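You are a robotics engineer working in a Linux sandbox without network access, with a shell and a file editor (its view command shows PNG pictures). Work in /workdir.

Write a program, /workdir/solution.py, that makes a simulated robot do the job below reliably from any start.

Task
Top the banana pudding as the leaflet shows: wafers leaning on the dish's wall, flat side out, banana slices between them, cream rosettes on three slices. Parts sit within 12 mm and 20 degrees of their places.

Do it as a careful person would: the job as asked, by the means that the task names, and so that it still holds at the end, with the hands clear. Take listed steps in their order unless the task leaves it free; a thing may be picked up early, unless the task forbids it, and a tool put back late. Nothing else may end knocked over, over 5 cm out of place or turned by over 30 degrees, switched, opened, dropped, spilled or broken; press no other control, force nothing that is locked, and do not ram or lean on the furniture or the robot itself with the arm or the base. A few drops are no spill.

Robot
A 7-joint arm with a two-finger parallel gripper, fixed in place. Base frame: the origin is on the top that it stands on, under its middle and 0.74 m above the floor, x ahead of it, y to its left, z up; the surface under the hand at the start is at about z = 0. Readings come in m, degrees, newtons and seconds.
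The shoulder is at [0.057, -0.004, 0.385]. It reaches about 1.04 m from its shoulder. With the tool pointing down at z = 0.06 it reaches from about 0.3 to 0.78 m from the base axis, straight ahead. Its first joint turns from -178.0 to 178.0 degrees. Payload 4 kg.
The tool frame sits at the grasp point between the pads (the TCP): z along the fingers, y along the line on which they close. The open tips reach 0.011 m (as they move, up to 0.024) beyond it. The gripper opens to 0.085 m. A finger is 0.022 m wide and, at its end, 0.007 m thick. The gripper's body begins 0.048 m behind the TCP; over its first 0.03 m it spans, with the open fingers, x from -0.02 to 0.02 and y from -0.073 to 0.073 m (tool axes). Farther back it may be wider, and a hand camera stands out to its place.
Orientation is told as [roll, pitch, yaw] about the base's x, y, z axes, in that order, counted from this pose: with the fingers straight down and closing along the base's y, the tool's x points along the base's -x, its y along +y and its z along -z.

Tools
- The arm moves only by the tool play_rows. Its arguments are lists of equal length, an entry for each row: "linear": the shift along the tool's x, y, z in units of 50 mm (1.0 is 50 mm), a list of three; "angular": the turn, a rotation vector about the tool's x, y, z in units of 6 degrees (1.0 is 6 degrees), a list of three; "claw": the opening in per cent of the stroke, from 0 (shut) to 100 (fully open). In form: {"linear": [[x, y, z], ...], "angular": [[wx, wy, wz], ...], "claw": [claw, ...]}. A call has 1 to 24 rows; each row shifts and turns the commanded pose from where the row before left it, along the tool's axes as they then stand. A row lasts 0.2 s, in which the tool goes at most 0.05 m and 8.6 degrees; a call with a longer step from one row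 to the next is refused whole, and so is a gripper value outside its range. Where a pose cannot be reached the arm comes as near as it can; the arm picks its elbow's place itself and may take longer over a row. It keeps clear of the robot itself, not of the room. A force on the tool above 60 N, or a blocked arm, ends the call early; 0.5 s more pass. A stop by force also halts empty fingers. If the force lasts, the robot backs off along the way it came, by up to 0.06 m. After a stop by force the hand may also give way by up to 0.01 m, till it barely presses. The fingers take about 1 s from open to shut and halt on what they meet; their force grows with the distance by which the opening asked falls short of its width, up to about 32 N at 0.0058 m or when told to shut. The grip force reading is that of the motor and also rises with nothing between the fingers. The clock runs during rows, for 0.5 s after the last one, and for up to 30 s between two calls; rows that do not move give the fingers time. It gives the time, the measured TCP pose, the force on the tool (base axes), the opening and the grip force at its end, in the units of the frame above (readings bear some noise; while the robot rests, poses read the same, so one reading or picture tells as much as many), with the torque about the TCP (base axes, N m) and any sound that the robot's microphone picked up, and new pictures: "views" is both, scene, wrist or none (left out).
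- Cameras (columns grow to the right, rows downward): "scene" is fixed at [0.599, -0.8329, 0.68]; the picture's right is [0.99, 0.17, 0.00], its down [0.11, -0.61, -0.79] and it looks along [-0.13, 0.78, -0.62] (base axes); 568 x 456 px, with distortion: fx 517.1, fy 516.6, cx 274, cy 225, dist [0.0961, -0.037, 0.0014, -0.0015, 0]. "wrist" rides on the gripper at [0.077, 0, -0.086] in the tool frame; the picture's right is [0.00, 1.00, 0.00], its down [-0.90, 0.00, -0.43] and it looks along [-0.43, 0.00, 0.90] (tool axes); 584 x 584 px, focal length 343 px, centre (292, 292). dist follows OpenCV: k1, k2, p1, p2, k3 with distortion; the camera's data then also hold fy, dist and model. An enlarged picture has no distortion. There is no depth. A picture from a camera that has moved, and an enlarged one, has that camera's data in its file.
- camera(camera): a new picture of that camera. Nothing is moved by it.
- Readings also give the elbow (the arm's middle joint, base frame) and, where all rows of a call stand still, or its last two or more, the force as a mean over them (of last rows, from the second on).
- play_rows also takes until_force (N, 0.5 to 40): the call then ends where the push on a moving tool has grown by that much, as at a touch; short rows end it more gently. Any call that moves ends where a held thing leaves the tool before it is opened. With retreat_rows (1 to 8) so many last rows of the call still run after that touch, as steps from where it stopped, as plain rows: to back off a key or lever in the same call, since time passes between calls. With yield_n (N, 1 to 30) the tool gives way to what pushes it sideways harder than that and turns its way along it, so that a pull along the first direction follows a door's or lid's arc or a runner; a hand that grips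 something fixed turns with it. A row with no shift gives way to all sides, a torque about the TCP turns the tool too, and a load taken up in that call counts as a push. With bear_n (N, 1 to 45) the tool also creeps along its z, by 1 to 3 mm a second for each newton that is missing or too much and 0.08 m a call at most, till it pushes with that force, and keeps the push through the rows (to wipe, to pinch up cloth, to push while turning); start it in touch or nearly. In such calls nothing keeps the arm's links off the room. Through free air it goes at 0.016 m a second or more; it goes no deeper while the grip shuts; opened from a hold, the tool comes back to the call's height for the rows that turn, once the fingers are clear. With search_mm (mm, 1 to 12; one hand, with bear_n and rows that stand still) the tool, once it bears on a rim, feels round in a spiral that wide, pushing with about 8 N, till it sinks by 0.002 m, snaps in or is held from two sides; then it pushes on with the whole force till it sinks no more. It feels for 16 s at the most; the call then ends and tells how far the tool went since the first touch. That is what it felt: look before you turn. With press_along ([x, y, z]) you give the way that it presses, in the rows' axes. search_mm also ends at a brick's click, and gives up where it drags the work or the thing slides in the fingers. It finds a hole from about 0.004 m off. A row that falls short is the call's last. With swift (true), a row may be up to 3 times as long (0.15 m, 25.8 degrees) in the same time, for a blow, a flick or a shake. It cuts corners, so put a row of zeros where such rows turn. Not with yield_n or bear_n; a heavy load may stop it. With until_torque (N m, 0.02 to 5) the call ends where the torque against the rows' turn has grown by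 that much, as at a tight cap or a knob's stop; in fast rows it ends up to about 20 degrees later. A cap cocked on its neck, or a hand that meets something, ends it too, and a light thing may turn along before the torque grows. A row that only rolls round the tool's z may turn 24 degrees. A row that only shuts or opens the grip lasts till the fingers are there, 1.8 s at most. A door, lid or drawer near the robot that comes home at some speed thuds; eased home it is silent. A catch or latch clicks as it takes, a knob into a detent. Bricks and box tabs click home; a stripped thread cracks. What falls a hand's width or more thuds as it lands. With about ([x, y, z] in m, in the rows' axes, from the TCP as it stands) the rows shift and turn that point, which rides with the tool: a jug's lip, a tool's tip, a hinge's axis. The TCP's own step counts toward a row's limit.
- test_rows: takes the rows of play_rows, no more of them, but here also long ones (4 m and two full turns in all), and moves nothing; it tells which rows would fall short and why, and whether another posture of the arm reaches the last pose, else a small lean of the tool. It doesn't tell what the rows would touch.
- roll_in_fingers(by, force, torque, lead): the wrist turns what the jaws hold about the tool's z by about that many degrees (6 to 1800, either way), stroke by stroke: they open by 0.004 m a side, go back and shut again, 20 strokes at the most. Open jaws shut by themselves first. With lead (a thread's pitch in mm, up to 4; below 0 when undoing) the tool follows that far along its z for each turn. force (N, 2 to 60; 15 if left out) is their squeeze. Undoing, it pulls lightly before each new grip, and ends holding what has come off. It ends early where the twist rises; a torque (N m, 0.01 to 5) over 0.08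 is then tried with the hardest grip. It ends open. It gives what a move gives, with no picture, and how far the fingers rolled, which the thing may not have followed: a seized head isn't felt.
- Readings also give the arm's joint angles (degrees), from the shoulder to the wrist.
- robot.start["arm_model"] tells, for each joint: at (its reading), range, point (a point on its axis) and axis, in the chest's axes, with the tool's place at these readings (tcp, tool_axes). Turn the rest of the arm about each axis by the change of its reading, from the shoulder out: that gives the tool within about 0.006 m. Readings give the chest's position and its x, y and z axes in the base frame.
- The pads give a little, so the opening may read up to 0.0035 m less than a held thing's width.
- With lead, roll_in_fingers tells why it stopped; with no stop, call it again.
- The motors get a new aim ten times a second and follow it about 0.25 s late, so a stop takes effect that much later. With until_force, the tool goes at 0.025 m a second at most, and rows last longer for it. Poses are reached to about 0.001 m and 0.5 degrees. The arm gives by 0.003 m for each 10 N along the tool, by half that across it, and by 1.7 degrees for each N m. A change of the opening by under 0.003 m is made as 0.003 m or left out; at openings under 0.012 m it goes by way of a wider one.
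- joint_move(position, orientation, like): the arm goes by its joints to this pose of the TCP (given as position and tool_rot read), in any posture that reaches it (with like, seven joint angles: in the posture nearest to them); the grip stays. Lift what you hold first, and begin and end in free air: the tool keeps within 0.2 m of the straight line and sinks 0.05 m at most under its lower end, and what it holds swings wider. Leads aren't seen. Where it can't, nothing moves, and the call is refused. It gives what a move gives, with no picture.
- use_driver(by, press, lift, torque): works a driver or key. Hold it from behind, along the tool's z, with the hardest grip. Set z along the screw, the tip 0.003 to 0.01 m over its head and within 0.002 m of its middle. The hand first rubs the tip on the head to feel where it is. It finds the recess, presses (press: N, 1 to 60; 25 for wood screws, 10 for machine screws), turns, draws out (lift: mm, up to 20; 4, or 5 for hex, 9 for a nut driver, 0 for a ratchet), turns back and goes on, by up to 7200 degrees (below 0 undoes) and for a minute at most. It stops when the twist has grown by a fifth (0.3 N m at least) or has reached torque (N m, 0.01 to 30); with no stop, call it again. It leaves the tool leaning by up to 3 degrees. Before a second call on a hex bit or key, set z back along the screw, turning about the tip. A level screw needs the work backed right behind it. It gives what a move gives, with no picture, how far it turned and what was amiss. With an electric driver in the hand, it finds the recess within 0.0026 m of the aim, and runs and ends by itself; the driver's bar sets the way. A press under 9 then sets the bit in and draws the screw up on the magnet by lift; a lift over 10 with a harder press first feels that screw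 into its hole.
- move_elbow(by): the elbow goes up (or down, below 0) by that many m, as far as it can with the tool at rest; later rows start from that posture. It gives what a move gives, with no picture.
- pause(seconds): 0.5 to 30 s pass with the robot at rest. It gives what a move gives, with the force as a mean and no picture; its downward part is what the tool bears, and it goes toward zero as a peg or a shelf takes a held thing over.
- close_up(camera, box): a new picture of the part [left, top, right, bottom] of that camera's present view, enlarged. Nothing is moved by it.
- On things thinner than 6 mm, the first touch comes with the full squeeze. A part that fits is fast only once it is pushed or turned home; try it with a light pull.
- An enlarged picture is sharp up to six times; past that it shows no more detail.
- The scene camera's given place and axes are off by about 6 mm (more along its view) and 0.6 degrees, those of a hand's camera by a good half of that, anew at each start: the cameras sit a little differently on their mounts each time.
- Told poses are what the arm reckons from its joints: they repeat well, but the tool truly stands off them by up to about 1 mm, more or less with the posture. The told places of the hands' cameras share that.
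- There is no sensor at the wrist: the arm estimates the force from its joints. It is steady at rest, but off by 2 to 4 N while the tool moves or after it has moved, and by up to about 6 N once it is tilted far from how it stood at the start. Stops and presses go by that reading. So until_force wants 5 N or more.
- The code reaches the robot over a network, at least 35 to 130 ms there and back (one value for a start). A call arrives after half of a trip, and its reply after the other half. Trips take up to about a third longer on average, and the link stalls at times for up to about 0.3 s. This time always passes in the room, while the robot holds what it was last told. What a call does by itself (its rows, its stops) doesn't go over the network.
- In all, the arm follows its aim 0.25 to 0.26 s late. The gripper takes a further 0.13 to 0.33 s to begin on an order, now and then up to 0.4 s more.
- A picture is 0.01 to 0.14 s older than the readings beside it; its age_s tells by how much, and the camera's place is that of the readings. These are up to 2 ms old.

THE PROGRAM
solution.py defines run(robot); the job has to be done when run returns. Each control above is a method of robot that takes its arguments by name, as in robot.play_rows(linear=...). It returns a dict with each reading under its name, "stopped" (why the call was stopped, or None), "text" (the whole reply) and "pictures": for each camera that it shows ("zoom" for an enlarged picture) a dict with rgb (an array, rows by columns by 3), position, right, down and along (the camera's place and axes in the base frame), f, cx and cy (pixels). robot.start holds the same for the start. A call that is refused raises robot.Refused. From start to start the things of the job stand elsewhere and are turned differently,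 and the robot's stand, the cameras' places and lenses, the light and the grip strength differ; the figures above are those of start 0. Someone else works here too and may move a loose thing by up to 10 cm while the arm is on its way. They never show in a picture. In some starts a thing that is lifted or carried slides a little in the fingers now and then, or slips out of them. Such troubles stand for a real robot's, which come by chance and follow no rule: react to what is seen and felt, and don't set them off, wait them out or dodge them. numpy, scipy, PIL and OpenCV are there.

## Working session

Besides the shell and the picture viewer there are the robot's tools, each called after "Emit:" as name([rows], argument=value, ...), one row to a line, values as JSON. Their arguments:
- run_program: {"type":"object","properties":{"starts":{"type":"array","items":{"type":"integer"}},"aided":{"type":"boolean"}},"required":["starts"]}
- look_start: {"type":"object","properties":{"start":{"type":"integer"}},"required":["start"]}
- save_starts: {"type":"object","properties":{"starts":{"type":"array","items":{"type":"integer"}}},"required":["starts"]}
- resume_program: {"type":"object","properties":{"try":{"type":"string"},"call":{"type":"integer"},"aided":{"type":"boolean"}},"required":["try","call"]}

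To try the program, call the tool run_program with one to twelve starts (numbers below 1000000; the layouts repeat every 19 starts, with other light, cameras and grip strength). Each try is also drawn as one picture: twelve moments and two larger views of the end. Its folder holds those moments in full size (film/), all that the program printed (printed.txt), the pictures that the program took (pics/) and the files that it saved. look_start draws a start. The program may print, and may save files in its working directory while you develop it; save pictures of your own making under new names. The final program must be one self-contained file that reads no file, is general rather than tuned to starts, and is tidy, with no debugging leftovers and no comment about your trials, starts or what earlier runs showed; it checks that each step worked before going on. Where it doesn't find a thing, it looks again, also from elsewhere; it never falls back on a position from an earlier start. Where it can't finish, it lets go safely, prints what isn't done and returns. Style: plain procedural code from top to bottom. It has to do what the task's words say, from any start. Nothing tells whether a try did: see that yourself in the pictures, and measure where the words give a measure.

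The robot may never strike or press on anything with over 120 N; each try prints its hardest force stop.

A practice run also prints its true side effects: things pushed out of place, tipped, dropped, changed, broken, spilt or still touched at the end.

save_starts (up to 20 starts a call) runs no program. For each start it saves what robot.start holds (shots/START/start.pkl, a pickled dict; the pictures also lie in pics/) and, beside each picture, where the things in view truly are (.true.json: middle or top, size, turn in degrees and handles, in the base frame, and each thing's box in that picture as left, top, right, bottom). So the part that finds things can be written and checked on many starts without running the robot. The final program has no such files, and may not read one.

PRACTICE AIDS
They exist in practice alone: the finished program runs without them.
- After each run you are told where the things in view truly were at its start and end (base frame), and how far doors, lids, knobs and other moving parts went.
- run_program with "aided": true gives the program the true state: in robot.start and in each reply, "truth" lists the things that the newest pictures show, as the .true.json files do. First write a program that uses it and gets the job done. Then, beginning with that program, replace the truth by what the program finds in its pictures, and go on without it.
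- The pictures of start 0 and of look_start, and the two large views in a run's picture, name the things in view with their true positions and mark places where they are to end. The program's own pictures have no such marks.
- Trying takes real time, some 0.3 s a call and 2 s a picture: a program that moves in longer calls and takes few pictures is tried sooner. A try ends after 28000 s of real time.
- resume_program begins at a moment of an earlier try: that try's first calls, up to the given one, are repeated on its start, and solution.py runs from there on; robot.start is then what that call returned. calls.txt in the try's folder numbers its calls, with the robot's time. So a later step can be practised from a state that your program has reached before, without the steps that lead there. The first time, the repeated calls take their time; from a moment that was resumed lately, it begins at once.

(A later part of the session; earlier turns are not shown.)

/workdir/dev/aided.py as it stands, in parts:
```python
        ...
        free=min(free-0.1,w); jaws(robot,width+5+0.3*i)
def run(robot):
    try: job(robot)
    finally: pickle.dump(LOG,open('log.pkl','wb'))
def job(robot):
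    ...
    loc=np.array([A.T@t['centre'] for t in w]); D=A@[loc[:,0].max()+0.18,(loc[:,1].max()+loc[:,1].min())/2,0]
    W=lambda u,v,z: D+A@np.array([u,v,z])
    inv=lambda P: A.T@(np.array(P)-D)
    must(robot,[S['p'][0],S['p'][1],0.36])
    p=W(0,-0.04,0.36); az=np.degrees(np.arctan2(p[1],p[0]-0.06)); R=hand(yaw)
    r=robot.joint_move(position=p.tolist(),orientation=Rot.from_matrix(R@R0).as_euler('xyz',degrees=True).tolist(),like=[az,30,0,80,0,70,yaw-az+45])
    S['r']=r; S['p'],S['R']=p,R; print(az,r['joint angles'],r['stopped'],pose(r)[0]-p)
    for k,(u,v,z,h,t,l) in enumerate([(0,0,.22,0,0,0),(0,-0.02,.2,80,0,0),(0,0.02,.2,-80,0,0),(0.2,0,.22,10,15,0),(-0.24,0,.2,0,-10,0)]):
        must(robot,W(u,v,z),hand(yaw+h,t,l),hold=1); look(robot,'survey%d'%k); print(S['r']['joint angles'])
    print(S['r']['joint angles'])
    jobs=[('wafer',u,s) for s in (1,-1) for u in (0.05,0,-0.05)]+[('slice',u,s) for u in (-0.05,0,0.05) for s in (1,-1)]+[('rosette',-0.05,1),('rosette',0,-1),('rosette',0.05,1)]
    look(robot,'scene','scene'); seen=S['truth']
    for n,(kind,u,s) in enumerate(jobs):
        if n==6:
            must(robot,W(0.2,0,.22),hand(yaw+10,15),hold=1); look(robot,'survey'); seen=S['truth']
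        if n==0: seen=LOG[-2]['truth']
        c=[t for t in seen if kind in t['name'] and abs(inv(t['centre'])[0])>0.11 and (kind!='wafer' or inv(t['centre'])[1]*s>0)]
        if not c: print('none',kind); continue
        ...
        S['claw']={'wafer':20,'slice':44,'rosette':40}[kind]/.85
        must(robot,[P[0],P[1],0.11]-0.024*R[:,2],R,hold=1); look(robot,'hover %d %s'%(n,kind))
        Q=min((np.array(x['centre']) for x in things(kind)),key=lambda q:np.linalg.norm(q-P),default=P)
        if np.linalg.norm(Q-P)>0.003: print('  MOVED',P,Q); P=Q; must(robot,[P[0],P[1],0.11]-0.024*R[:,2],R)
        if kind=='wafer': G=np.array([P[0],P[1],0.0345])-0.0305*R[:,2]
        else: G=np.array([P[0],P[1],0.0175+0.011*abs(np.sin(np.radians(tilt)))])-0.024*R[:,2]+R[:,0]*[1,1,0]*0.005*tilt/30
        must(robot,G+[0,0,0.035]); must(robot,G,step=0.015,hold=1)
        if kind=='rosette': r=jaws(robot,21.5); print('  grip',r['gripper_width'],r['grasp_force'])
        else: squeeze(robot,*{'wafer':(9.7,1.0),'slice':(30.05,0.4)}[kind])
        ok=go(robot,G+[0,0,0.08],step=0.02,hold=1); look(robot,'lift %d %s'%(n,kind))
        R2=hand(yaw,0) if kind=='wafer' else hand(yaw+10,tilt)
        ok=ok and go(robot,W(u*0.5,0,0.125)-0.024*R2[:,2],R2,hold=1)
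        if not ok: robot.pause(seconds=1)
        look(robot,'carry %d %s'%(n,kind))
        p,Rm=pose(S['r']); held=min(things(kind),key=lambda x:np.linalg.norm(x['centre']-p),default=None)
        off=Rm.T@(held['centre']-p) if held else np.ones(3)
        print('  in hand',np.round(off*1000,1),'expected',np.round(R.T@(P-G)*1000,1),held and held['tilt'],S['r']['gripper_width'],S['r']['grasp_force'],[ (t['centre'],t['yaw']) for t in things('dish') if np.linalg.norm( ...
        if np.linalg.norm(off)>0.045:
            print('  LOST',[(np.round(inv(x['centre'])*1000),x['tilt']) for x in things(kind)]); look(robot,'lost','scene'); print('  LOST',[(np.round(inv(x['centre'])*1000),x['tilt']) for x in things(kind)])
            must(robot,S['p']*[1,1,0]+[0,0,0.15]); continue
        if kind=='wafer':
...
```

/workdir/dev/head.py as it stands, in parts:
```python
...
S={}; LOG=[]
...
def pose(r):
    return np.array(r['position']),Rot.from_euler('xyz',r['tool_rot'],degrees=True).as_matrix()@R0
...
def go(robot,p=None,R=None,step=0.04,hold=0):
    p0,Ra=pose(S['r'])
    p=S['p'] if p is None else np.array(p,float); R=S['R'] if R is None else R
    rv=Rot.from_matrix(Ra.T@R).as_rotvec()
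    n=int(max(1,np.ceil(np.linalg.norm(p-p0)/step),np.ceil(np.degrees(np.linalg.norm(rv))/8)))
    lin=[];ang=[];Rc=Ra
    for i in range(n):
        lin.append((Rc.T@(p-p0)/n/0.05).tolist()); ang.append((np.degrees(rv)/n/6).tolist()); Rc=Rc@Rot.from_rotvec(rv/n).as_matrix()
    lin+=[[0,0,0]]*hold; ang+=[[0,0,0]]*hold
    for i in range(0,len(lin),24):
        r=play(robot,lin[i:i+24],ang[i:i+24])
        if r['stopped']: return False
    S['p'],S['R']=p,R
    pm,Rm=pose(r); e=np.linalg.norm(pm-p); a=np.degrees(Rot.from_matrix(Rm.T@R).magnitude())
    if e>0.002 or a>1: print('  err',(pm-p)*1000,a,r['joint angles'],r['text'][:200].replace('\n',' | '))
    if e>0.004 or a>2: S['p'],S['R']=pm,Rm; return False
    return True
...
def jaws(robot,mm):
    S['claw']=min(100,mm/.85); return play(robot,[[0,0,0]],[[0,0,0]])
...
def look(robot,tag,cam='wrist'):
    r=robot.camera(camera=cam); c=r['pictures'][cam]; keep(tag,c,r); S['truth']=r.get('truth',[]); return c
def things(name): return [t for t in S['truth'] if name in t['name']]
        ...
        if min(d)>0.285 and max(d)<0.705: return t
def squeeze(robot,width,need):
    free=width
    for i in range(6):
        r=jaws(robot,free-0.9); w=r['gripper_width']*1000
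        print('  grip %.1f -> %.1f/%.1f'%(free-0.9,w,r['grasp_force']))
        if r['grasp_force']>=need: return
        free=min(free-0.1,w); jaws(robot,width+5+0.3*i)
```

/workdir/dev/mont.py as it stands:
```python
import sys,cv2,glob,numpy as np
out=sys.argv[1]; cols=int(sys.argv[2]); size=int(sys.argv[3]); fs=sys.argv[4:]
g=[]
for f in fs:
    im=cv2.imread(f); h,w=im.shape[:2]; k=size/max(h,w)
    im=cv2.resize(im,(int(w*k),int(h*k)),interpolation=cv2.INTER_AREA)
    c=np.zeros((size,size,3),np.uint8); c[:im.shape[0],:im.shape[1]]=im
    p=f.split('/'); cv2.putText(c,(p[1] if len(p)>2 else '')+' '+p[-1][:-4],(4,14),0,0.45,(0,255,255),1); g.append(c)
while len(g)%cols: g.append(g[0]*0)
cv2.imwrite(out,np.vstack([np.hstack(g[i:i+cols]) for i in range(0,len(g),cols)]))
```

Emit:
run_program(starts=[1,4], aided=true)

```text
start 1: the program ran to its end; ended at 599 s after 630 calls; force stops 0; side effects: none; picture: runs/013_start1/film.png
truly, at the start (base frame, m): large wafer middle [0.336, 0.194, 0.034], turned -45.0 degrees; thick banana slice middle [0.59, -0.272, 0.022], turned -45.0 degrees; large wafer middle [0.389, 0.141, 0.034], turned -45.0 degrees; thick banana slice middle [0.64, -0.322, 0.022], turned 10.0 degrees; large wafer middle [0.442, 0.088, 0.034], turned -45.0 degrees; thick banana slice middle [0.689, -0.371, 0.022], turned 65.0 degrees; large wafer middle [0.265, 0.124, 0.034], turned -45.0 degrees; thick banana slice middle [0.649, -0.211, 0.022], turned -168.0 degrees; large wafer middle [0.318, 0.071, 0.034], turned -45.0 degrees; thick banana slice middle [0.693, -0.269, 0.022], turned 175.0 degrees; large wafer middle [0.371, 0.018, 0.034], turned -45.0 degrees; thick banana slice middle [0.754, -0.307,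 0.022], turned 90.0 degrees; frozen cream rosette middle [0.692, -0.146, 0.028], turned -121.0 degrees; frozen cream rosette middle [0.745, -0.19, 0.028], turned -36.0 degrees; frozen cream rosette middle [0.825, -0.257, 0.028], turned -171.0 degrees
truly, at the end (base frame, m): large wafer middle [0.336, 0.194, 0.034], turned -45.0 degrees; thick banana slice middle [0.588, -0.271, 0.022], turned -45.0 degrees; large wafer middle [0.389, 0.141, 0.034], turned -45.0 degrees; thick banana slice middle [0.639, -0.322, 0.022], turned 9.0 degrees; large wafer middle [0.442, 0.088, 0.034], turned -45.0 degrees; thick banana slice middle [0.689, -0.371, 0.022], turned 65.0 degrees; large wafer middle [0.265, 0.124, 0.034], turned -45.0 degrees; thick banana slice middle [0.648, -0.211, 0.022], turned -169.0 degrees; large wafer middle [0.318, 0.071, 0.034], turned -45.0 degrees; thick banana slice middle [0.692, -0.269, 0.022], turned 176.0 degrees; large wafer middle [0.371, 0.018, 0.034], turned -45.0 degrees; thick banana slice middle [0.754, -0.307, 0.022], turned 90.0 degrees; frozen cream rosette middle [0.692, -0.146, 0.028], turned -121.0 degrees; frozen cream rosette middle [0.745, -0.19, 0.028], turned -36.0 degrees; frozen cream rosette middle [0.825, -0.257, 0.028], turned -171.0 degrees; pudding dish middle [0.534, -0.074, 0.041], turned -45.0 degrees
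111 | 29.3->29.6,29.6 0.7 0.8 0.7 0.4 1.1 | 29.0->28.9,28.9 0.5 0.8 1.3 0.7 1.0 | 28.7->29.2,29.2 0.3 1.1 1.2 0.9 1.3
rel  133 | 29.3->29.6,29.6 0.2 0.6 0.5 0.2 0.6 | 29.0->29.6,29.6 0.4 0.3 1.0 1.0 0.1 | 28.7->28.9,28.9 1.0 1.1 0.8 0.4 0.6
rel  156 | 29.3->29.9,29.9 0.3 0.4 0.0 0.5 0.6 | 29.0->29.2,29.2 0.5 1.0 0.5 0.8 0.0 | 28.7->29.2,29.2 0.4 0.1 0.5 0.5 0.1
[([0.03, 0.029, 0.011], [0.648, -0.211, 0.022], -169.0)]
rel    0 | 29.3->29.6,29.6 0.5 1.1 0.6 0.5 0.9 | 29.0->29.6,29.6 0.2 0.5 0.2 0.5 0.3 | 28.7->28.9,28.9 0.4 0.8 1.0 1.1 0.3
rel   23 | 29.3->29.9,29.9 0.2 0.6 0.1 0.1 0.5 | 29.0->29.2,29.2 0.2 0.9 0.7 1.0 0.2 | 28.7->29.2,29.2 0.4 0.1 0.2 0.2 0.5
rel   45 | 29.3->29.6,29.6 0.1 0.2 0.5 0.5 0.5 | 29.0->29.6,29.6 0.6 0.9 0.1 0.3 0.2 | 28.7->28.9,28.9 0.5 1.1 0.0 0.4 0.2
rel   68 | 29.3->29.9,29.9 0.1 0.1 0.1 0.1 0.0 | 29.0->29.2,29.2 1.4 0.5 0.5 0.7 1.2 | 28.7->29.6,29.6 0.3 0.9 1.2 0.6 0.9
rel   90 | 29.3->29.2,29.2 0.1 0.0 0.0 0.1 0.0 | 29.0->29.2,29.2 0.1 0.1 0.0 0.1 0.0 | 28.7->28.9,28.9 0.6 0.5 0.6 0.4 1.0
rel  113 | 29.3->29.6,29.6 0.1 0.0 0.1 0.0 0.2 | 29.0->29.2,29.2 0.8 0.4 0.6 0.8 0.9 | 28.7->29.2,29.2 0.6 1.0 0.9 0.4 1.5
rel  135 | 29.3->29.6,29.6 0.4 0.7 0.5 0.1 0.1 | 29.0->29.6,29.6 0.9 0.6 0.4 0.7 0.6 | 28.7->28.9,28.9 1.0 0.6 0.5 0.5 0.7
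rel  158 | 29.3->29.9,29.9 0.1 0.4 0.4 0.4 0.2 | 29.0->29.2,29.2 0.7 1.0 0.4 0.8 0.9 | 28.7->29.2,29.2 0.4 0.7 0.2 0.3 0.4
[([0.03, 0.029, 0.011], [0.639, -0.322, 0.022], 10.0)]
rel   15 | 29.3->29.2,29.2 0.5 0.4 0.4 0.5 0.8 | 29.0->29.2,29.2 0.0 0.0 0.0 0.1 0.1 | 28.7->28.9,28.9 1.0 0.7 0.5 0.9 1.2
rel   38 | 29.3->29.6,29.6 0.1 0.0 0.0 0.0 0.1 | 29.0->29.2,28.9 0.5 0.6 0.4 1.2 0.4 | 28.7->29.2,29.2 0.9 0.8 1.1 1.1 0.4
rel   60 | 29.3->29.6,29.6 0.1 0.0 0.7 0.7 0.6 | 29.0->29.6,29.6 0.7 0.6 0.3 0.1 0.7 | 28.7->28.9,28.9 0.9 0.0 0.3 0.4 1.0
rel   83 | 29.3->29.9,29.9 0.4 0.3 0.2 0.5 0.0 | 29.0->29.2,29.2 0.4 0.2 0.3 0.7 0.3 | 28.7->29.2,29.2 0.2 0.1 0.0 0.7 0.4
rel  105 | 29.3->29.6,29.6 0.4 0.4 0.1 0.5 0.8 | 29.0->29.6,29.6 0.8 1.3 0.4 0.5 0.2 | 28.7->28.9,28.9 0.8 0.2 0.4 0.5 0.4
rel  128 | 29.3->29.9,29.9 0.3 0.7 0.1 0.1 0.1 | 29.0->29.2,29.2 0.4 0.0 0.9 0.7 0.7 | 28.7->29.2,29.2 0.2 0.4 0.6 0.3 0.7
rel  150 | 29.3->29.6,29.6 0.5 0.2 0.3 0.2 0.5 | 29.0->29.6,29.6 0.7 0.1 0.6 1.4 0.8 | 28.7->28.9,28.9 1.0 0.3 1.3 0.7 0.2
rel  173 | 29.3->29.9,29.9 0.1 0.1 0.1 0.1 0.1 | 29.0->29.2,29.2 0.2 0.9 0.6 1.2 0.4 | 28.7->29.6,29.6 0.7 0.7 0.4 1.1 0.7
[([0.03, 0.029, 0.011], [0.692, -0.269, 0.022], 176.0)]

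start 4: the program ran to its end; ended at 614 s after 630 calls; force stops 0; side effects: none; picture: runs/013_start4/film.png
truly, at the start (base frame, m): large wafer middle [0.336, 0.194, 0.034], turned -45.0 degrees; thick banana slice middle [0.59, -0.272, 0.022], turned -45.0 degrees; large wafer middle [0.389, 0.141, 0.034], turned -45.0 degrees; thick banana slice middle [0.654, -0.319, 0.022], turned -112.0 degrees; large wafer middle [0.442, 0.088, 0.034], turned -45.0 degrees; thick banana slice middle [0.689, -0.371, 0.022], turned 65.0 degrees; large wafer middle [0.265, 0.124, 0.034], turned -45.0 degrees; thick banana slice middle [0.643, -0.219, 0.022], turned 120.0 degrees; large wafer middle [0.318, 0.071, 0.034], turned -45.0 degrees; thick banana slice middle [0.693, -0.269, 0.022], turned 175.0 degrees; large wafer middle [0.371, 0.018, 0.034], turned -45.0 degrees; thick banana slice middle [0.759, -0.32, 0.022], turned 138.0 degrees; frozen cream rosette middle [0.7, -0.158, 0.028], turned -45.0 degrees; frozen cream rosette middle [0.76, -0.202, 0.028], turned -45.0 degrees; frozen cream rosette middle [0.81, -0.251, 0.028], turned -45.0 degrees; pudding leaflet middle [0.726, 0.118, 0.133], turned -45.0 degrees
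truly, at the end (base frame, m): large wafer middle [0.336, 0.194, 0.034], turned -45.0 degrees; thick banana slice middle [0.59, -0.273, 0.022], turned -45.0 degrees; large wafer middle [0.389, 0.141, 0.034], turned -45.0 degrees; thick banana slice middle [0.654, -0.32, 0.022], turned -113.0 degrees; large wafer middle [0.442, 0.088, 0.034], turned -45.0 degrees; thick banana slice middle [0.689, -0.371, 0.022], turned 65.0 degrees; large wafer middle [0.265, 0.124, 0.034], turned -45.0 degrees; thick banana slice middle [0.643, -0.22, 0.022], turned 119.0 degrees; large wafer middle [0.318, 0.071, 0.034], turned -45.0 degrees; thick banana slice middle [0.693, -0.27, 0.022], turned 174.0 degrees; large wafer middle [0.371, 0.018, 0.034], turned -45.0 degrees; thick banana slice middle [0.759, -0.32, 0.022], turned 138.0 degrees; frozen cream rosette middle [0.7, -0.158, 0.028], turned -45.0 degrees; frozen cream rosette middle [0.76, -0.202, 0.028], turned -45.0 degrees; frozen cream rosette middle [0.81, -0.251, 0.028], turned -45.0 degrees; pudding dish middle [0.534, -0.074, 0.041], turned -45.0 degrees
    3 | 29.3->29.3,29.3 0.7 0.4 0.3 0.1 0.9 | 29.0->29.5,29.5 0.5 0.7 1.0 0.9 0.7 | 28.7->28.8,28.8 0.5 0.3 0.4 0.7 0.8
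rel   25 | 29.3->29.5,29.5 0.4 0.6 0.4 0.7 0.7 | 29.0->28.8,28.8 1.0 0.8 0.8 0.8 1.0 | 28.7->29.3,29.3 0.8 0.6 0.3 0.6 0.6
rel   48 | 29.3->29.3,29.3 0.6 0.4 0.0 0.5 0.2 | 29.0->29.5,29.5 0.4 0.8 0.1 0.6 0.2 | 28.7->28.8,28.8 0.9 0.7 0.7 0.7 0.4
[([0.03, 0.029, 0.011], [0.643, -0.22, 0.022], 119.0)]
rel  122 | 29.3->29.5,29.5 0.1 0.1 0.9 0.5 0.1 | 29.0->28.8,28.8 0.2 0.9 0.0 0.3 0.5 | 28.7->29.3,29.3 0.6 0.3 0.4 0.1 0.4
rel  145 | 29.3->29.3,29.3 0.7 0.1 0.7 0.5 0.6 | 29.0->29.5,29.5 0.7 0.8 0.4 1.0 0.7 | 28.7->28.8,28.8 1.1 1.0 0.3 1.0 0.8
rel  167 | 29.3->29.5,29.5 0.0 0.1 0.0 0.1 0.0 | 29.0->28.8,28.8 0.5 0.4 0.2 0.5 0.8 | 28.7->29.3,29.3 0.1 1.2 0.5 0.1 0.7
rel   10 | 29.3->29.3,29.3 0.9 1.1 1.0 0.7 0.8 | 29.0->29.5,29.5 0.6 0.9 0.1 0.6 0.0 | 28.7->28.8,28.8 0.8 0.5 1.0 0.8 0.8
rel   32 | 29.3->29.5,29.5 0.2 0.2 0.0 0.5 0.2 | 29.0->28.8,28.8 0.6 0.4 0.6 0.0 0.4 | 28.7->29.3,29.3 0.0 0.2 0.0 0.9 0.3
rel   55 | 29.3->29.3,29.3 0.8 0.1 0.4 0.9 0.2 | 29.0->29.5,29.5 0.4 1.1 0.7 0.0 0.1 | 28.7->28.8,28.8 0.3 0.2 0.8 0.5 0.5
rel   77 | 29.3->30.0,29.5 0.7 0.1 0.3 0.4 0.1 | 29.0->28.8,28.8 0.7 0.5 0.5 0.5 1.3 | 28.7->29.3,29.3 0.0 0.8 0.3 0.6 0.4
rel  100 | 29.3->29.3,29.3 0.5 0.9 0.2 0.2 0.5 | 29.0->29.5,29.5 0.6 0.7 0.6 0.5 0.6 | 28.7->28.8,28.8 0.8 0.3 0.2 1.0 0.5
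[([0.03, 0.029, 0.011], [0.654, -0.32, 0.022], -113.0)]
rel   15 | 29.3->29.5,29.5 0.0 0.1 0.1 0.1 0.1 | 29.0->28.8,28.8 0.5 0.8 0.1 1.1 0.4 | 28.7->29.3,29.3 0.9 0.0 0.5 1.1 0.4
rel   38 | 29.3->29.3,29.3 0.1 0.1 0.4 0.3 0.6 | 29.0->29.3,29.3 0.0 0.4 0.2 0.3 0.4 | 28.7->29.3,29.3 0.0 0.0 0.1 0.0 0.0
rel   60 | 29.3->29.5,29.5 0.3 0.4 1.3 1.0 0.6 | 29.0->29.5,29.5 0.3 0.1 0.1 0.1 0.0 | 28.7->28.8,28.8 1.5 0.3 0.7 0.8 1.1
rel   83 | 29.3->29.5,29.5 0.0 0.1 0.1 0.0 0.0 | 29.0->29.3,29.3 0.7 0.3 0.3 0.8 0.6 | 28.7->29.3,29.3 0.3 0.3 0.3 0.2 0.7
rel  105 | 29.3->29.3,29.3 0.8 0.8 0.6 0.4 0.7 | 29.0->29.5,29.5 0.6 0.5 0.3 0.0 0.2 | 28.7->28.8,28.8 0.8 0.3 0.3 0.6 0.5
rel  128 | 29.3->30.0,30.0 0.6 0.9 0.5 0.9 0.7 | 29.0->28.8,29.3 0.5 0.2 0.2 0.8 0.4 | 28.7->29.3,29.3 0.4 1.0 0.7 1.0 0.4
rel  150 | 29.3->29.3,29.3 0.1 0.3 0.1 0.4 0.2 | 29.0->29.5,29.5 0.3 0.4 0.3 0.3 0.6 | 28.7->28.8,28.8 0.8 0.4 0.6 0.1 0.8
rel  173 | 29.3->29.5,29.5 0.2 0.4 0.5 0.4 0.4 | 29.0->28.8,28.8 0.3 0.8 0.0 0.5 0.5 | 28.7->29.3,29.3 0.2 0.4 0.8 0.3 0.1
[([0.03, 0.029, 0.011], [0.693, -0.27, 0.022], 174.0)]
```

```bash
cd /workdir; cat runs/013_start*/printed.txt | cut -c1-200; python3 dev/mont.py tmp/a.png 4 450 runs/013_start*/pics/*zoom.png
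```

```text
rel   55 | 29.3->29.9,29.9 0.2 0.5 0.0 0.4 0.2 | 29.0->29.2,29.2 0.8 0.6 0.3 0.6 0.6 | 28.7->29.2,29.2 0.4 0.8 0.8 0.4 0.8
rel   78 | 29.3->29.6,29.6 0.4 0.6 0.8 0.9 0.3 | 29.0->29.6,29.6 0.5 0.8 0.7 1.0 0.4 | 28.7->28.9,28.9 0.6 0.4 0.3 0.8 0.6
rel  100 | 29.3->29.9,29.9 0.8 0.3 0.0 0.1 0.0 | 29.0->29.2,29.2 0.6 0.1 1.0 1.1 0.4 | 28.7->29.2,29.2 0.3 0.7 1.1 0.6 0.2
rel  123 | 29.3->29.6,29.6 0.7 1.2 0.0 0.7 0.3 | 29.0->29.6,29.6 0.6 0.7 0.9 0.3 0.5 | 28.7->28.9,28.9 1.0 0.2 0.5 0.5 0.8
rel  145 | 29.3->29.6,29.6 0.0 0.0 0.0 0.0 0.1 | 29.0->29.2,29.2 0.9 0.7 0.3 1.1 1.0 | 28.7->29.6,29.6 0.9 1.1 0.7 0.3 0.8
rel  168 | 29.3->29.2,29.2 0.0 0.1 0.2 0.1 0.0 | 29.0->29.2,29.2 0.2 0.1 0.0 0.1 0.0 | 28.7->28.9,28.9 0.8 1.1 1.2 0.2 0.6
rel   10 | 29.3->29.6,29.6 0.1 0.2 0.0 0.1 0.0 | 29.0->29.2,29.2 0.9 0.1 1.2 0.2 0.8 | 28.7->29.2,29.2 1.0 0.2 1.0 1.1 1.1
rel   33 | 29.3->29.6,29.6 0.3 0.6 0.8 0.4 0.0 | 29.0->29.6,29.6 0.5 1.1 0.5 0.4 0.3 | 28.7->28.9,28.9 0.7 0.6 0.4 0.4 0.7
[([0.03, 0.029, 0.011], [0.589, -0.271, 0.022], -45.0)]
rel  178 | 29.3->29.9,29.9 0.2 0.7 0.2 0.3 0.6 | 29.0->29.2,29.2 0.1 0.3 0.0 0.4 0.9 | 28.7->29.2,29.2 0.4 0.3 0.4 0.5 0.4
rel   21 | 29.3->29.6,29.6 0.5 0.8 0.2 0.7 0.4 | 29.0->29.6,29.6 0.2 1.0 0.6 0.2 0.7 | 28.7->28.9,28.9 0.7 0.2 0.8 0.9 0.7
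rel   43 | 29.3->29.9,29.9 0.0 0.1 0.0 0.0 0.0 | 29.0->29.2,29.2 0.8 0.8 1.1 0.6 1.2 | 28.7->29.6,29.6 0.8 1.1 0.4 0.8 1.0
rel   66 | 29.3->29.6,29.6 0.0 0.0 0.1 0.0 0.0 | 29.0->29.6,29.6 0.0 0.1 0.1 0.1 0.0 | 28.7->28.9,28.9 1.0 0.7 0.4 1.3 1.0
rel   88 | 29.3->29.6,29.6 0.0 0.0 0.1 0.1 0.1 | 29.0->29.2,29.2 0.4 1.1 0.9 0.5 1.4 | 28.7->29.2,29.2 1.0 1.0 0.7 1.1 0.4
rel  111 | 29.3->29.6,29.6 0.7 0.8 0.7 0.4 1.1 | 29.0->28.9,28.9 0.5 0.8 1.3 0.7 1.0 | 28.7->29.2,29.2 0.3 1.1 1.2 0.9 1.3
rel  133 | 29.3->29.6,29.6 0.2 0.6 0.5 0.2 0.6 | 29.0->29.6,29.6 0.4 0.3 1.0 1.0 0.1 | 28.7->28.9,28.9 1.0 1.1 0.8 0.4 0.6
rel  156 | 29.3->29.9,29.9 0.3 0.4 0.0 0.5 0.6 | 29.0->29.2,29.2 0.5 1.0 0.5 0.8 0.0 | 28.7->29.2,29.2 0.4 0.1 0.5 0.5 0.1
[([0.03, 0.029, 0.011], [0.648, -0.211, 0.022], -169.0)]
rel    0 | 29.3->29.6,29.6 0.5 1.1 0.6 0.5 0.9 | 29.0->29.6,29.6 0.2 0.5 0.2 0.5 0.3 | 28.7->28.9,28.9 0.4 0.8 1.0 1.1 0.3
rel   23 | 29.3->29.9,29.9 0.2 0.6 0.1 0.1 0.5 | 29.0->29.2,29.2 0.2 0.9 0.7 1.0 0.2 | 28.7->29.2,29.2 0.4 0.1 0.2 0.2 0.5
rel   45 | 29.3->29.6,29.6 0.1 0.2 0.5 0.5 0.5 | 29.0->29.6,29.6 0.6 0.9 0.1 0.3 0.2 | 28.7->28.9,28.9 0.5 1.1 0.0 0.4 0.2
rel   68 | 29.3->29.9,29.9 0.1 0.1 0.1 0.1 0.0 | 29.0->29.2,29.2 1.4 0.5 0.5 0.7 1.2 | 28.7->29.6,29.6 0.3 0.9 1.2 0.6 0.9
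rel   90 | 29.3->29.2,29.2 0.1 0.0 0.0 0.1 0.0 | 29.0->29.2,29.2 0.1 0.1 0.0 0.1 0.0 | 28.7->28.9,28.9 0.6 0.5 0.6 0.4 1.0
rel  113 | 29.3->29.6,29.6 0.1 0.0 0.1 0.0 0.2 | 29.0->29.2,29.2 0.8 0.4 0.6 0.8 0.9 | 28.7->29.2,29.2 0.6 1.0 0.9 0.4 1.5
rel  135 | 29.3->29.6,29.6 0.4 0.7 0.5 0.1 0.1 | 29.0->29.6,29.6 0.9 0.6 0.4 0.7 0.6 | 28.7->28.9,28.9 1.0 0.6 0.5 0.5 0.7
rel  158 | 29.3->29.9,29.9 0.1 0.4 0.4 0.4 0.2 | 29.0->29.2,29.2 0.7 1.0 0.4 0.8 0.9 | 28.7->29.2,29.2 0.4 0.7 0.2 0.3 0.4
[([0.03, 0.029, 0.011], [0.639, -0.322, 0.022], 10.0)]
rel   15 | 29.3->29.2,29.2 0.5 0.4 0.4 0.5 0.8 | 29.0->29.2,29.2 0.0 0.0 0.0 0.1 0.1 | 28.7->28.9,28.9 1.0 0.7 0.5 0.9 1.2
rel   38 | 29.3->29.6,29.6 0.1 0.0 0.0 0.0 0.1 | 29.0->29.2,28.9 0.5 0.6 0.4 1.2 0.4 | 28.7->29.2,29.2 0.9 0.8 1.1 1.1 0.4
rel   60 | 29.3->29.6,29.6 0.1 0.0 0.7 0.7 0.6 | 29.0->29.6,29.6 0.7 0.6 0.3 0.1 0.7 | 28.7->28.9,28.9 0.9 0.0 0.3 0.4 1.0
rel   83 | 29.3->29.9,29.9 0.4 0.3 0.2 0.5 0.0 | 29.0->29.2,29.2 0.4 0.2 0.3 0.7 0.3 | 28.7->29.2,29.2 0.2 0.1 0.0 0.7 0.4
rel  105 | 29.3->29.6,29.6 0.4 0.4 0.1 0.5 0.8 | 29.0->29.6,29.6 0.8 1.3 0.4 0.5 0.2 | 28.7->28.9,28.9 0.8 0.2 0.4 0.5 0.4
rel  128 | 29.3->29.9,29.9 0.3 0.7 0.1 0.1 0.1 | 29.0->29.2,29.2 0.4 0.0 0.9 0.7 0.7 | 28.7->29.2,29.2 0.2 0.4 0.6 0.3 0.7
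rel  150 | 29.3->29.6,29.6 0.5 0.2 0.3 0.2 0.5 | 29.0->29.6,29.6 0.7 0.1 0.6 1.4 0.8 | 28.7->28.9,28.9 1.0 0.3 1.3 0.7 0.2
rel  173 | 29.3->29.9,29.9 0.1 0.1 0.1 0.1 0.1 | 29.0->29.2,29.2 0.2 0.9 0.6 1.2 0.4 | 28.7->29.6,29.6 0.7 0.7 0.4 1.1 0.7
[([0.03, 0.029, 0.011], [0.692, -0.269, 0.022], 176.0)]
rel   55 | 29.3->30.0,30.0 0.5 0.2 0.4 0.3 0.3 | 29.0->29.3,29.3 0.7 0.7 0.7 0.4 0.5 | 28.7->27.1,27.1 1.8 1.1 2.0 1.7 2.2
rel   78 | 29.3->29.3,29.3 0.6 0.3 0.1 0.9 0.3 | 29.0->29.5,29.5 0.1 1.5 0.1 0.6 0.8 | 28.7->28.3,28.8 0.9 1.2 0.9 0.4 0.1
rel  100 | 29.3->29.5,29.5 0.3 0.7 0.4 0.8 0.2 | 29.0->28.8,28.8 0.3 0.5 0.3 0.3 0.3 | 28.7->29.3,29.3 0.5 0.9 0.0 0.5 0.7
rel  123 | 29.3->29.3,29.3 0.3 0.7 0.6 0.0 0.2 | 29.0->29.5,29.5 0.0 0.5 0.2 0.7 0.7 | 28.7->28.3,28.3 0.1 0.1 0.1 0.4 0.4
rel  145 | 29.3->29.5,29.5 0.1 0.0 0.0 0.1 0.1 | 29.0->29.5,29.5 0.0 0.1 0.1 0.1 0.1 | 28.7->28.8,28.8 1.2 1.0 0.5 1.2 0.6
rel  168 | 29.3->29.5,29.5 0.1 0.0 0.0 0.0 0.1 | 29.0->29.3,29.3 0.6 1.1 0.8 1.0 0.4 | 28.7->29.3,29.3 0.0 0.6 0.3 0.5 0.6
rel   10 | 29.3->29.5,29.5 0.7 1.2 0.4 0.9 0.5 | 29.0->29.5,29.5 0.3 0.1 0.0 0.2 0.1 | 28.7->28.8,28.8 0.9 1.2 0.7 0.4 0.9
rel   33 | 29.3->29.5,29.5 0.0 0.1 0.1 0.1 0.1 | 29.0->28.8,28.8 0.5 0.6 0.8 0.7 0.8 | 28.7->29.3,29.3 0.3 0.3 0.4 0.8 0.1
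[([0.03, 0.029, 0.011], [0.59, -0.273, 0.022], -45.0)]
rel   70 | 29.3->29.3,29.3 0.8 0.7 0.4 0.6 0.7 | 29.0->29.5,29.5 0.2 0.6 0.4 0.3 0.1 | 28.7->28.8,28.8 0.7 0.3 1.4 0.7 1.0
rel   93 | 29.3->29.5,29.5 0.1 0.0 0.1 0.0 0.0 | 29.0->29.5,29.5 0.0 0.0 0.0 0.0 0.0 | 28.7->28.8,28.8 0.8 1.9 1.2 0.9 0.2
rel  115 | 29.3->29.5,29.5 0.1 0.2 0.1 0.1 0.1 | 29.0->29.3,29.3 0.3 0.2 0.9 0.5 1.0 | 28.7->29.3,29.3 0.7 0.4 0.9 0.9 0.8
rel  138 | 29.3->29.5,29.5 1.1 0.5 0.5 0.9 0.8 | 29.0->29.5,29.5 0.1 0.1 0.2 0.2 0.1 | 28.7->28.8,28.8 0.7 0.8 0.9 0.5 0.7
rel  160 | 29.3->29.5,29.5 0.2 0.5 0.1 0.1 0.0 | 29.0->29.3,29.3 0.8 1.1 0.4 0.6 0.0 | 28.7->29.3,29.3 0.3 0.7 0.3 0.1 0.4
rel    3 | 29.3->29.3,29.3 0.7 0.4 0.3 0.1 0.9 | 29.0->29.5,29.5 0.5 0.7 1.0 0.9 0.7 | 28.7->28.8,28.8 0.5 0.3 0.4 0.7 0.8
rel   25 | 29.3->29.5,29.5 0.4 0.6 0.4 0.7 0.7 | 29.0->28.8,28.8 1.0 0.8 0.8 0.8 1.0 | 28.7->29.3,29.3 0.8 0.6 0.3 0.6 0.6
rel   48 | 29.3->29.3,29.3 0.6 0.4 0.0 0.5 0.2 | 29.0->29.5,29.5 0.4 0.8 0.1 0.6 0.2 | 28.7->28.8,28.8 0.9 0.7 0.7 0.7 0.4
[([0.03, 0.029, 0.011], [0.643, -0.22, 0.022], 119.0)]
rel  122 | 29.3->29.5,29.5 0.1 0.1 0.9 0.5 0.1 | 29.0->28.8,28.8 0.2 0.9 0.0 0.3 0.5 | 28.7->29.3,29.3 0.6 0.3 0.4 0.1 0.4
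rel  145 | 29.3->29.3,29.3 0.7 0.1 0.7 0.5 0.6 | 29.0->29.5,29.5 0.7 0.8 0.4 1.0 0.7 | 28.7->28.8,28.8 1.1 1.0 0.3 1.0 0.8
rel  167 | 29.3->29.5,29.5 0.0 0.1 0.0 0.1 0.0 | 29.0->28.8,28.8 0.5 0.4 0.2 0.5 0.8 | 28.7->29.3,29.3 0.1 1.2 0.5 0.1 0.7
rel   10 | 29.3->29.3,29.3 0.9 1.1 1.0 0.7 0.8 | 29.0->29.5,29.5 0.6 0.9 0.1 0.6 0.0 | 28.7->28.8,28.8 0.8 0.5 1.0 0.8 0.8
rel   32 | 29.3->29.5,29.5 0.2 0.2 0.0 0.5 0.2 | 29.0->28.8,28.8 0.6 0.4 0.6 0.0 0.4 | 28.7->29.3,29.3 0.0 0.2 0.0 0.9 0.3
rel   55 | 29.3->29.3,29.3 0.8 0.1 0.4 0.9 0.2 | 29.0->29.5,29.5 0.4 1.1 0.7 0.0 0.1 | 28.7->28.8,28.8 0.3 0.2 0.8 0.5 0.5
rel   77 | 29.3->30.0,29.5 0.7 0.1 0.3 0.4 0.1 | 29.0->28.8,28.8 0.7 0.5 0.5 0.5 1.3 | 28.7->29.3,29.3 0.0 0.8 0.3 0.6 0.4
rel  100 | 29.3->29.3,29.3 0.5 0.9 0.2 0.2 0.5 | 29.0->29.5,29.5 0.6 0.7 0.6 0.5 0.6 | 28.7->28.8,28.8 0.8 0.3 0.2 1.0 0.5
[([0.03, 0.029, 0.011], [0.654, -0.32, 0.022], -113.0)]
rel   15 | 29.3->29.5,29.5 0.0 0.1 0.1 0.1 0.1 | 29.0->28.8,28.8 0.5 0.8 0.1 1.1 0.4 | 28.7->29.3,29.3 0.9 0.0 0.5 1.1 0.4
rel   38 | 29.3->29.3,29.3 0.1 0.1 0.4 0.3 0.6 | 29.0->29.3,29.3 0.0 0.4 0.2 0.3 0.4 | 28.7->29.3,29.3 0.0 0.0 0.1 0.0 0.0
rel   60 | 29.3->29.5,29.5 0.3 0.4 1.3 1.0 0.6 | 29.0->29.5,29.5 0.3 0.1 0.1 0.1 0.0 | 28.7->28.8,28.8 1.5 0.3 0.7 0.8 1.1
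rel   83 | 29.3->29.5,29.5 0.0 0.1 0.1 0.0 0.0 | 29.0->29.3,29.3 0.7 0.3 0.3 0.8 0.6 | 28.7->29.3,29.3 0.3 0.3 0.3 0.2 0.7
rel  105 | 29.3->29.3,29.3 0.8 0.8 0.6 0.4 0.7 | 29.0->29.5,29.5 0.6 0.5 0.3 0.0 0.2 | 28.7->28.8,28.8 0.8 0.3 0.3 0.6 0.5
rel  128 | 29.3->30.0,30.0 0.6 0.9 0.5 0.9 0.7 | 29.0->28.8,29.3 0.5 0.2 0.2 0.8 0.4 | 28.7->29.3,29.3 0.4 1.0 0.7 1.0 0.4
rel  150 | 29.3->29.3,29.3 0.1 0.3 0.1 0.4 0.2 | 29.0->29.5,29.5 0.3 0.4 0.3 0.3 0.6 | 28.7->28.8,28.8 0.8 0.4 0.6 0.1 0.8
rel  173 | 29.3->29.5,29.5 0.2 0.4 0.5 0.4 0.4 | 29.0->28.8,28.8 0.3 0.8 0.0 0.5 0.5 | 28.7->29.3,29.3 0.2 0.4 0.8 0.3 0.1
[([0.03, 0.029, 0.011], [0.693, -0.27, 0.022], 174.0)]
```

View /workdir/tmp/a.png

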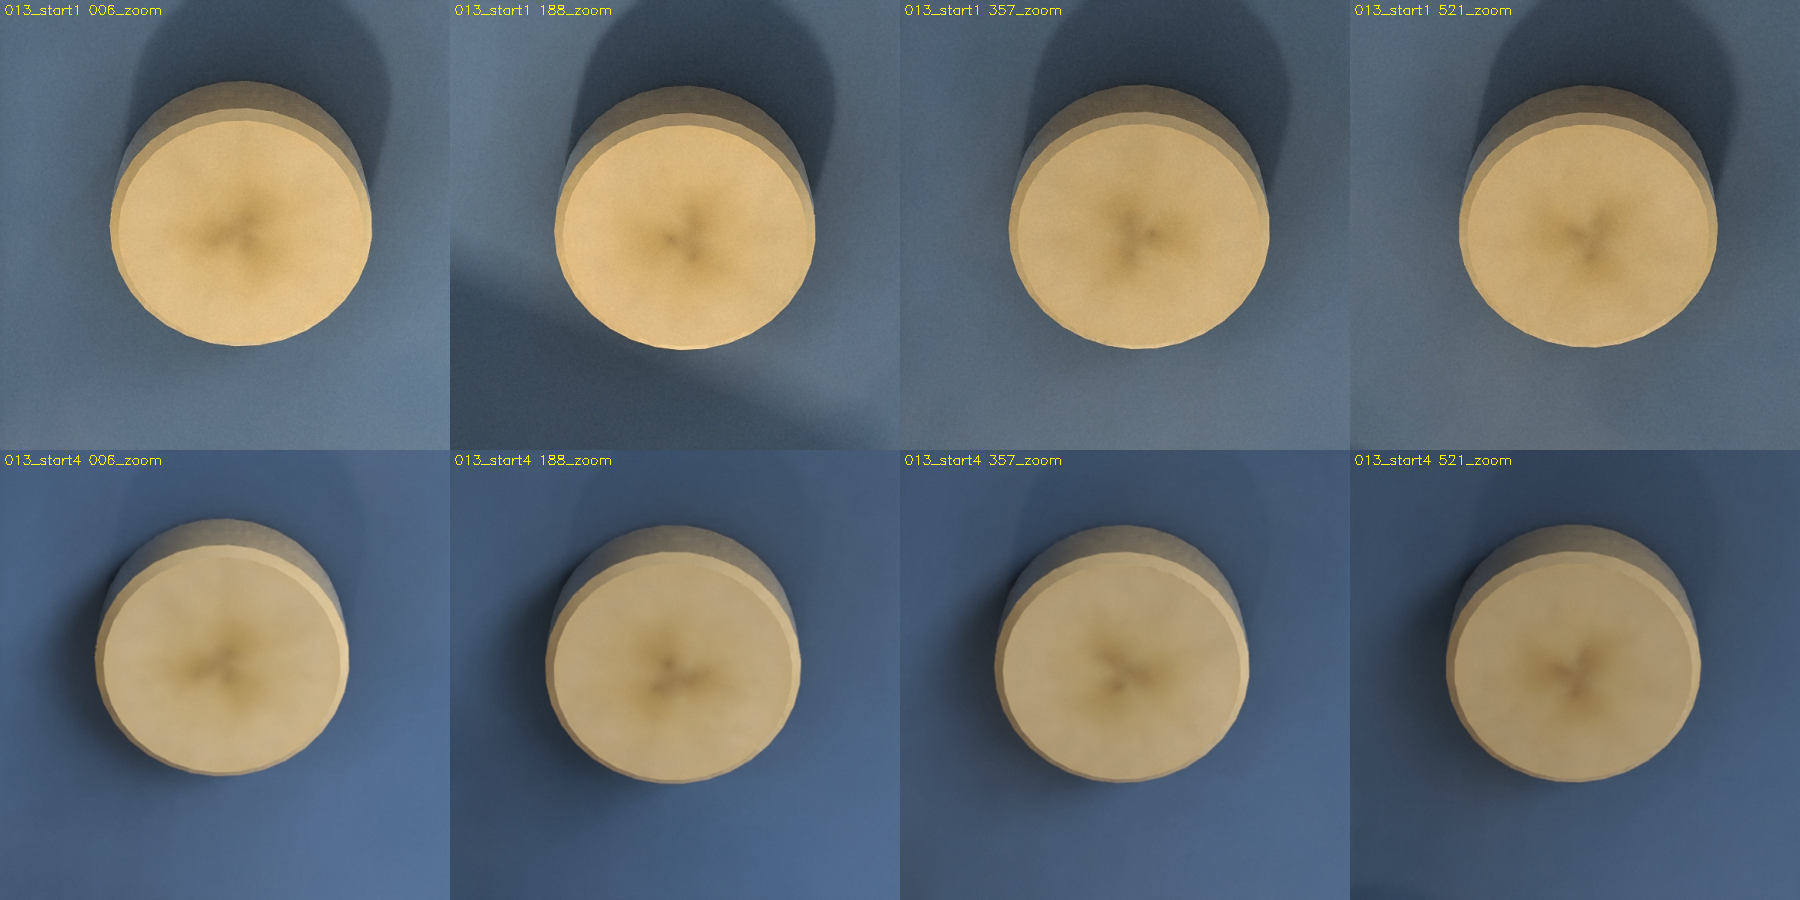

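```bash
cd /workdir; python3 - <<'E'
head=open('dev/head.py').read()
s=open('dev/aided.py').read()
body=s[s.index('def run(robot):'):]
head=head[:head.index('def squeeze(')]+'''OUT=open('out.txt','w')
import builtins
def print(*a): builtins.print(*a,file=OUT,flush=True)
def squeeze(robot,ask,need,wide):
    for i in range(8):
        r=jaws(robot,ask); w=r['gripper_width']*1000
        F=np.mean([r['grasp_force']]+[jaws(robot,ask)['grasp_force'] for k in range(3)])
        print('  grip %.1f -> %.1f/%.2f'%(ask,w,F))
        if F>=need: return
        ask-=0.1; jaws(robot,wide+0.3*i)
'''
head=head.replace("r['text'][:200].replace('\\n',' | ')","")
body=body.replace("{'wafer':(9.7,1.0),'slice':(30.05,0.4)}","{'wafer':(8.5,1.5,14.7),'slice':(28.9,0.5,36)}")
body=body.replace("look(robot,'lift %d %s'%(n,kind))\n","""look(robot,'lift %d %s'%(n,kind))
        p,Rm=pose(S['r']); held=min(things(kind),key=lambda x:np.linalg.norm(x['centre']-p),default=None)
        print('  lifted ',held and (np.round(Rm.T@(held['centre']-p)*1000,1),held['tilt']),S['r']['gripper_width'],S['r']['grasp_force'])
""")
body=body.replace("; print(S['r']['joint angles'])\n    print","\n    print")
open('dev/aided.py','w').write(head+body); open('solution.py','w').write(head+body)
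E
```

```text
(no output)
```

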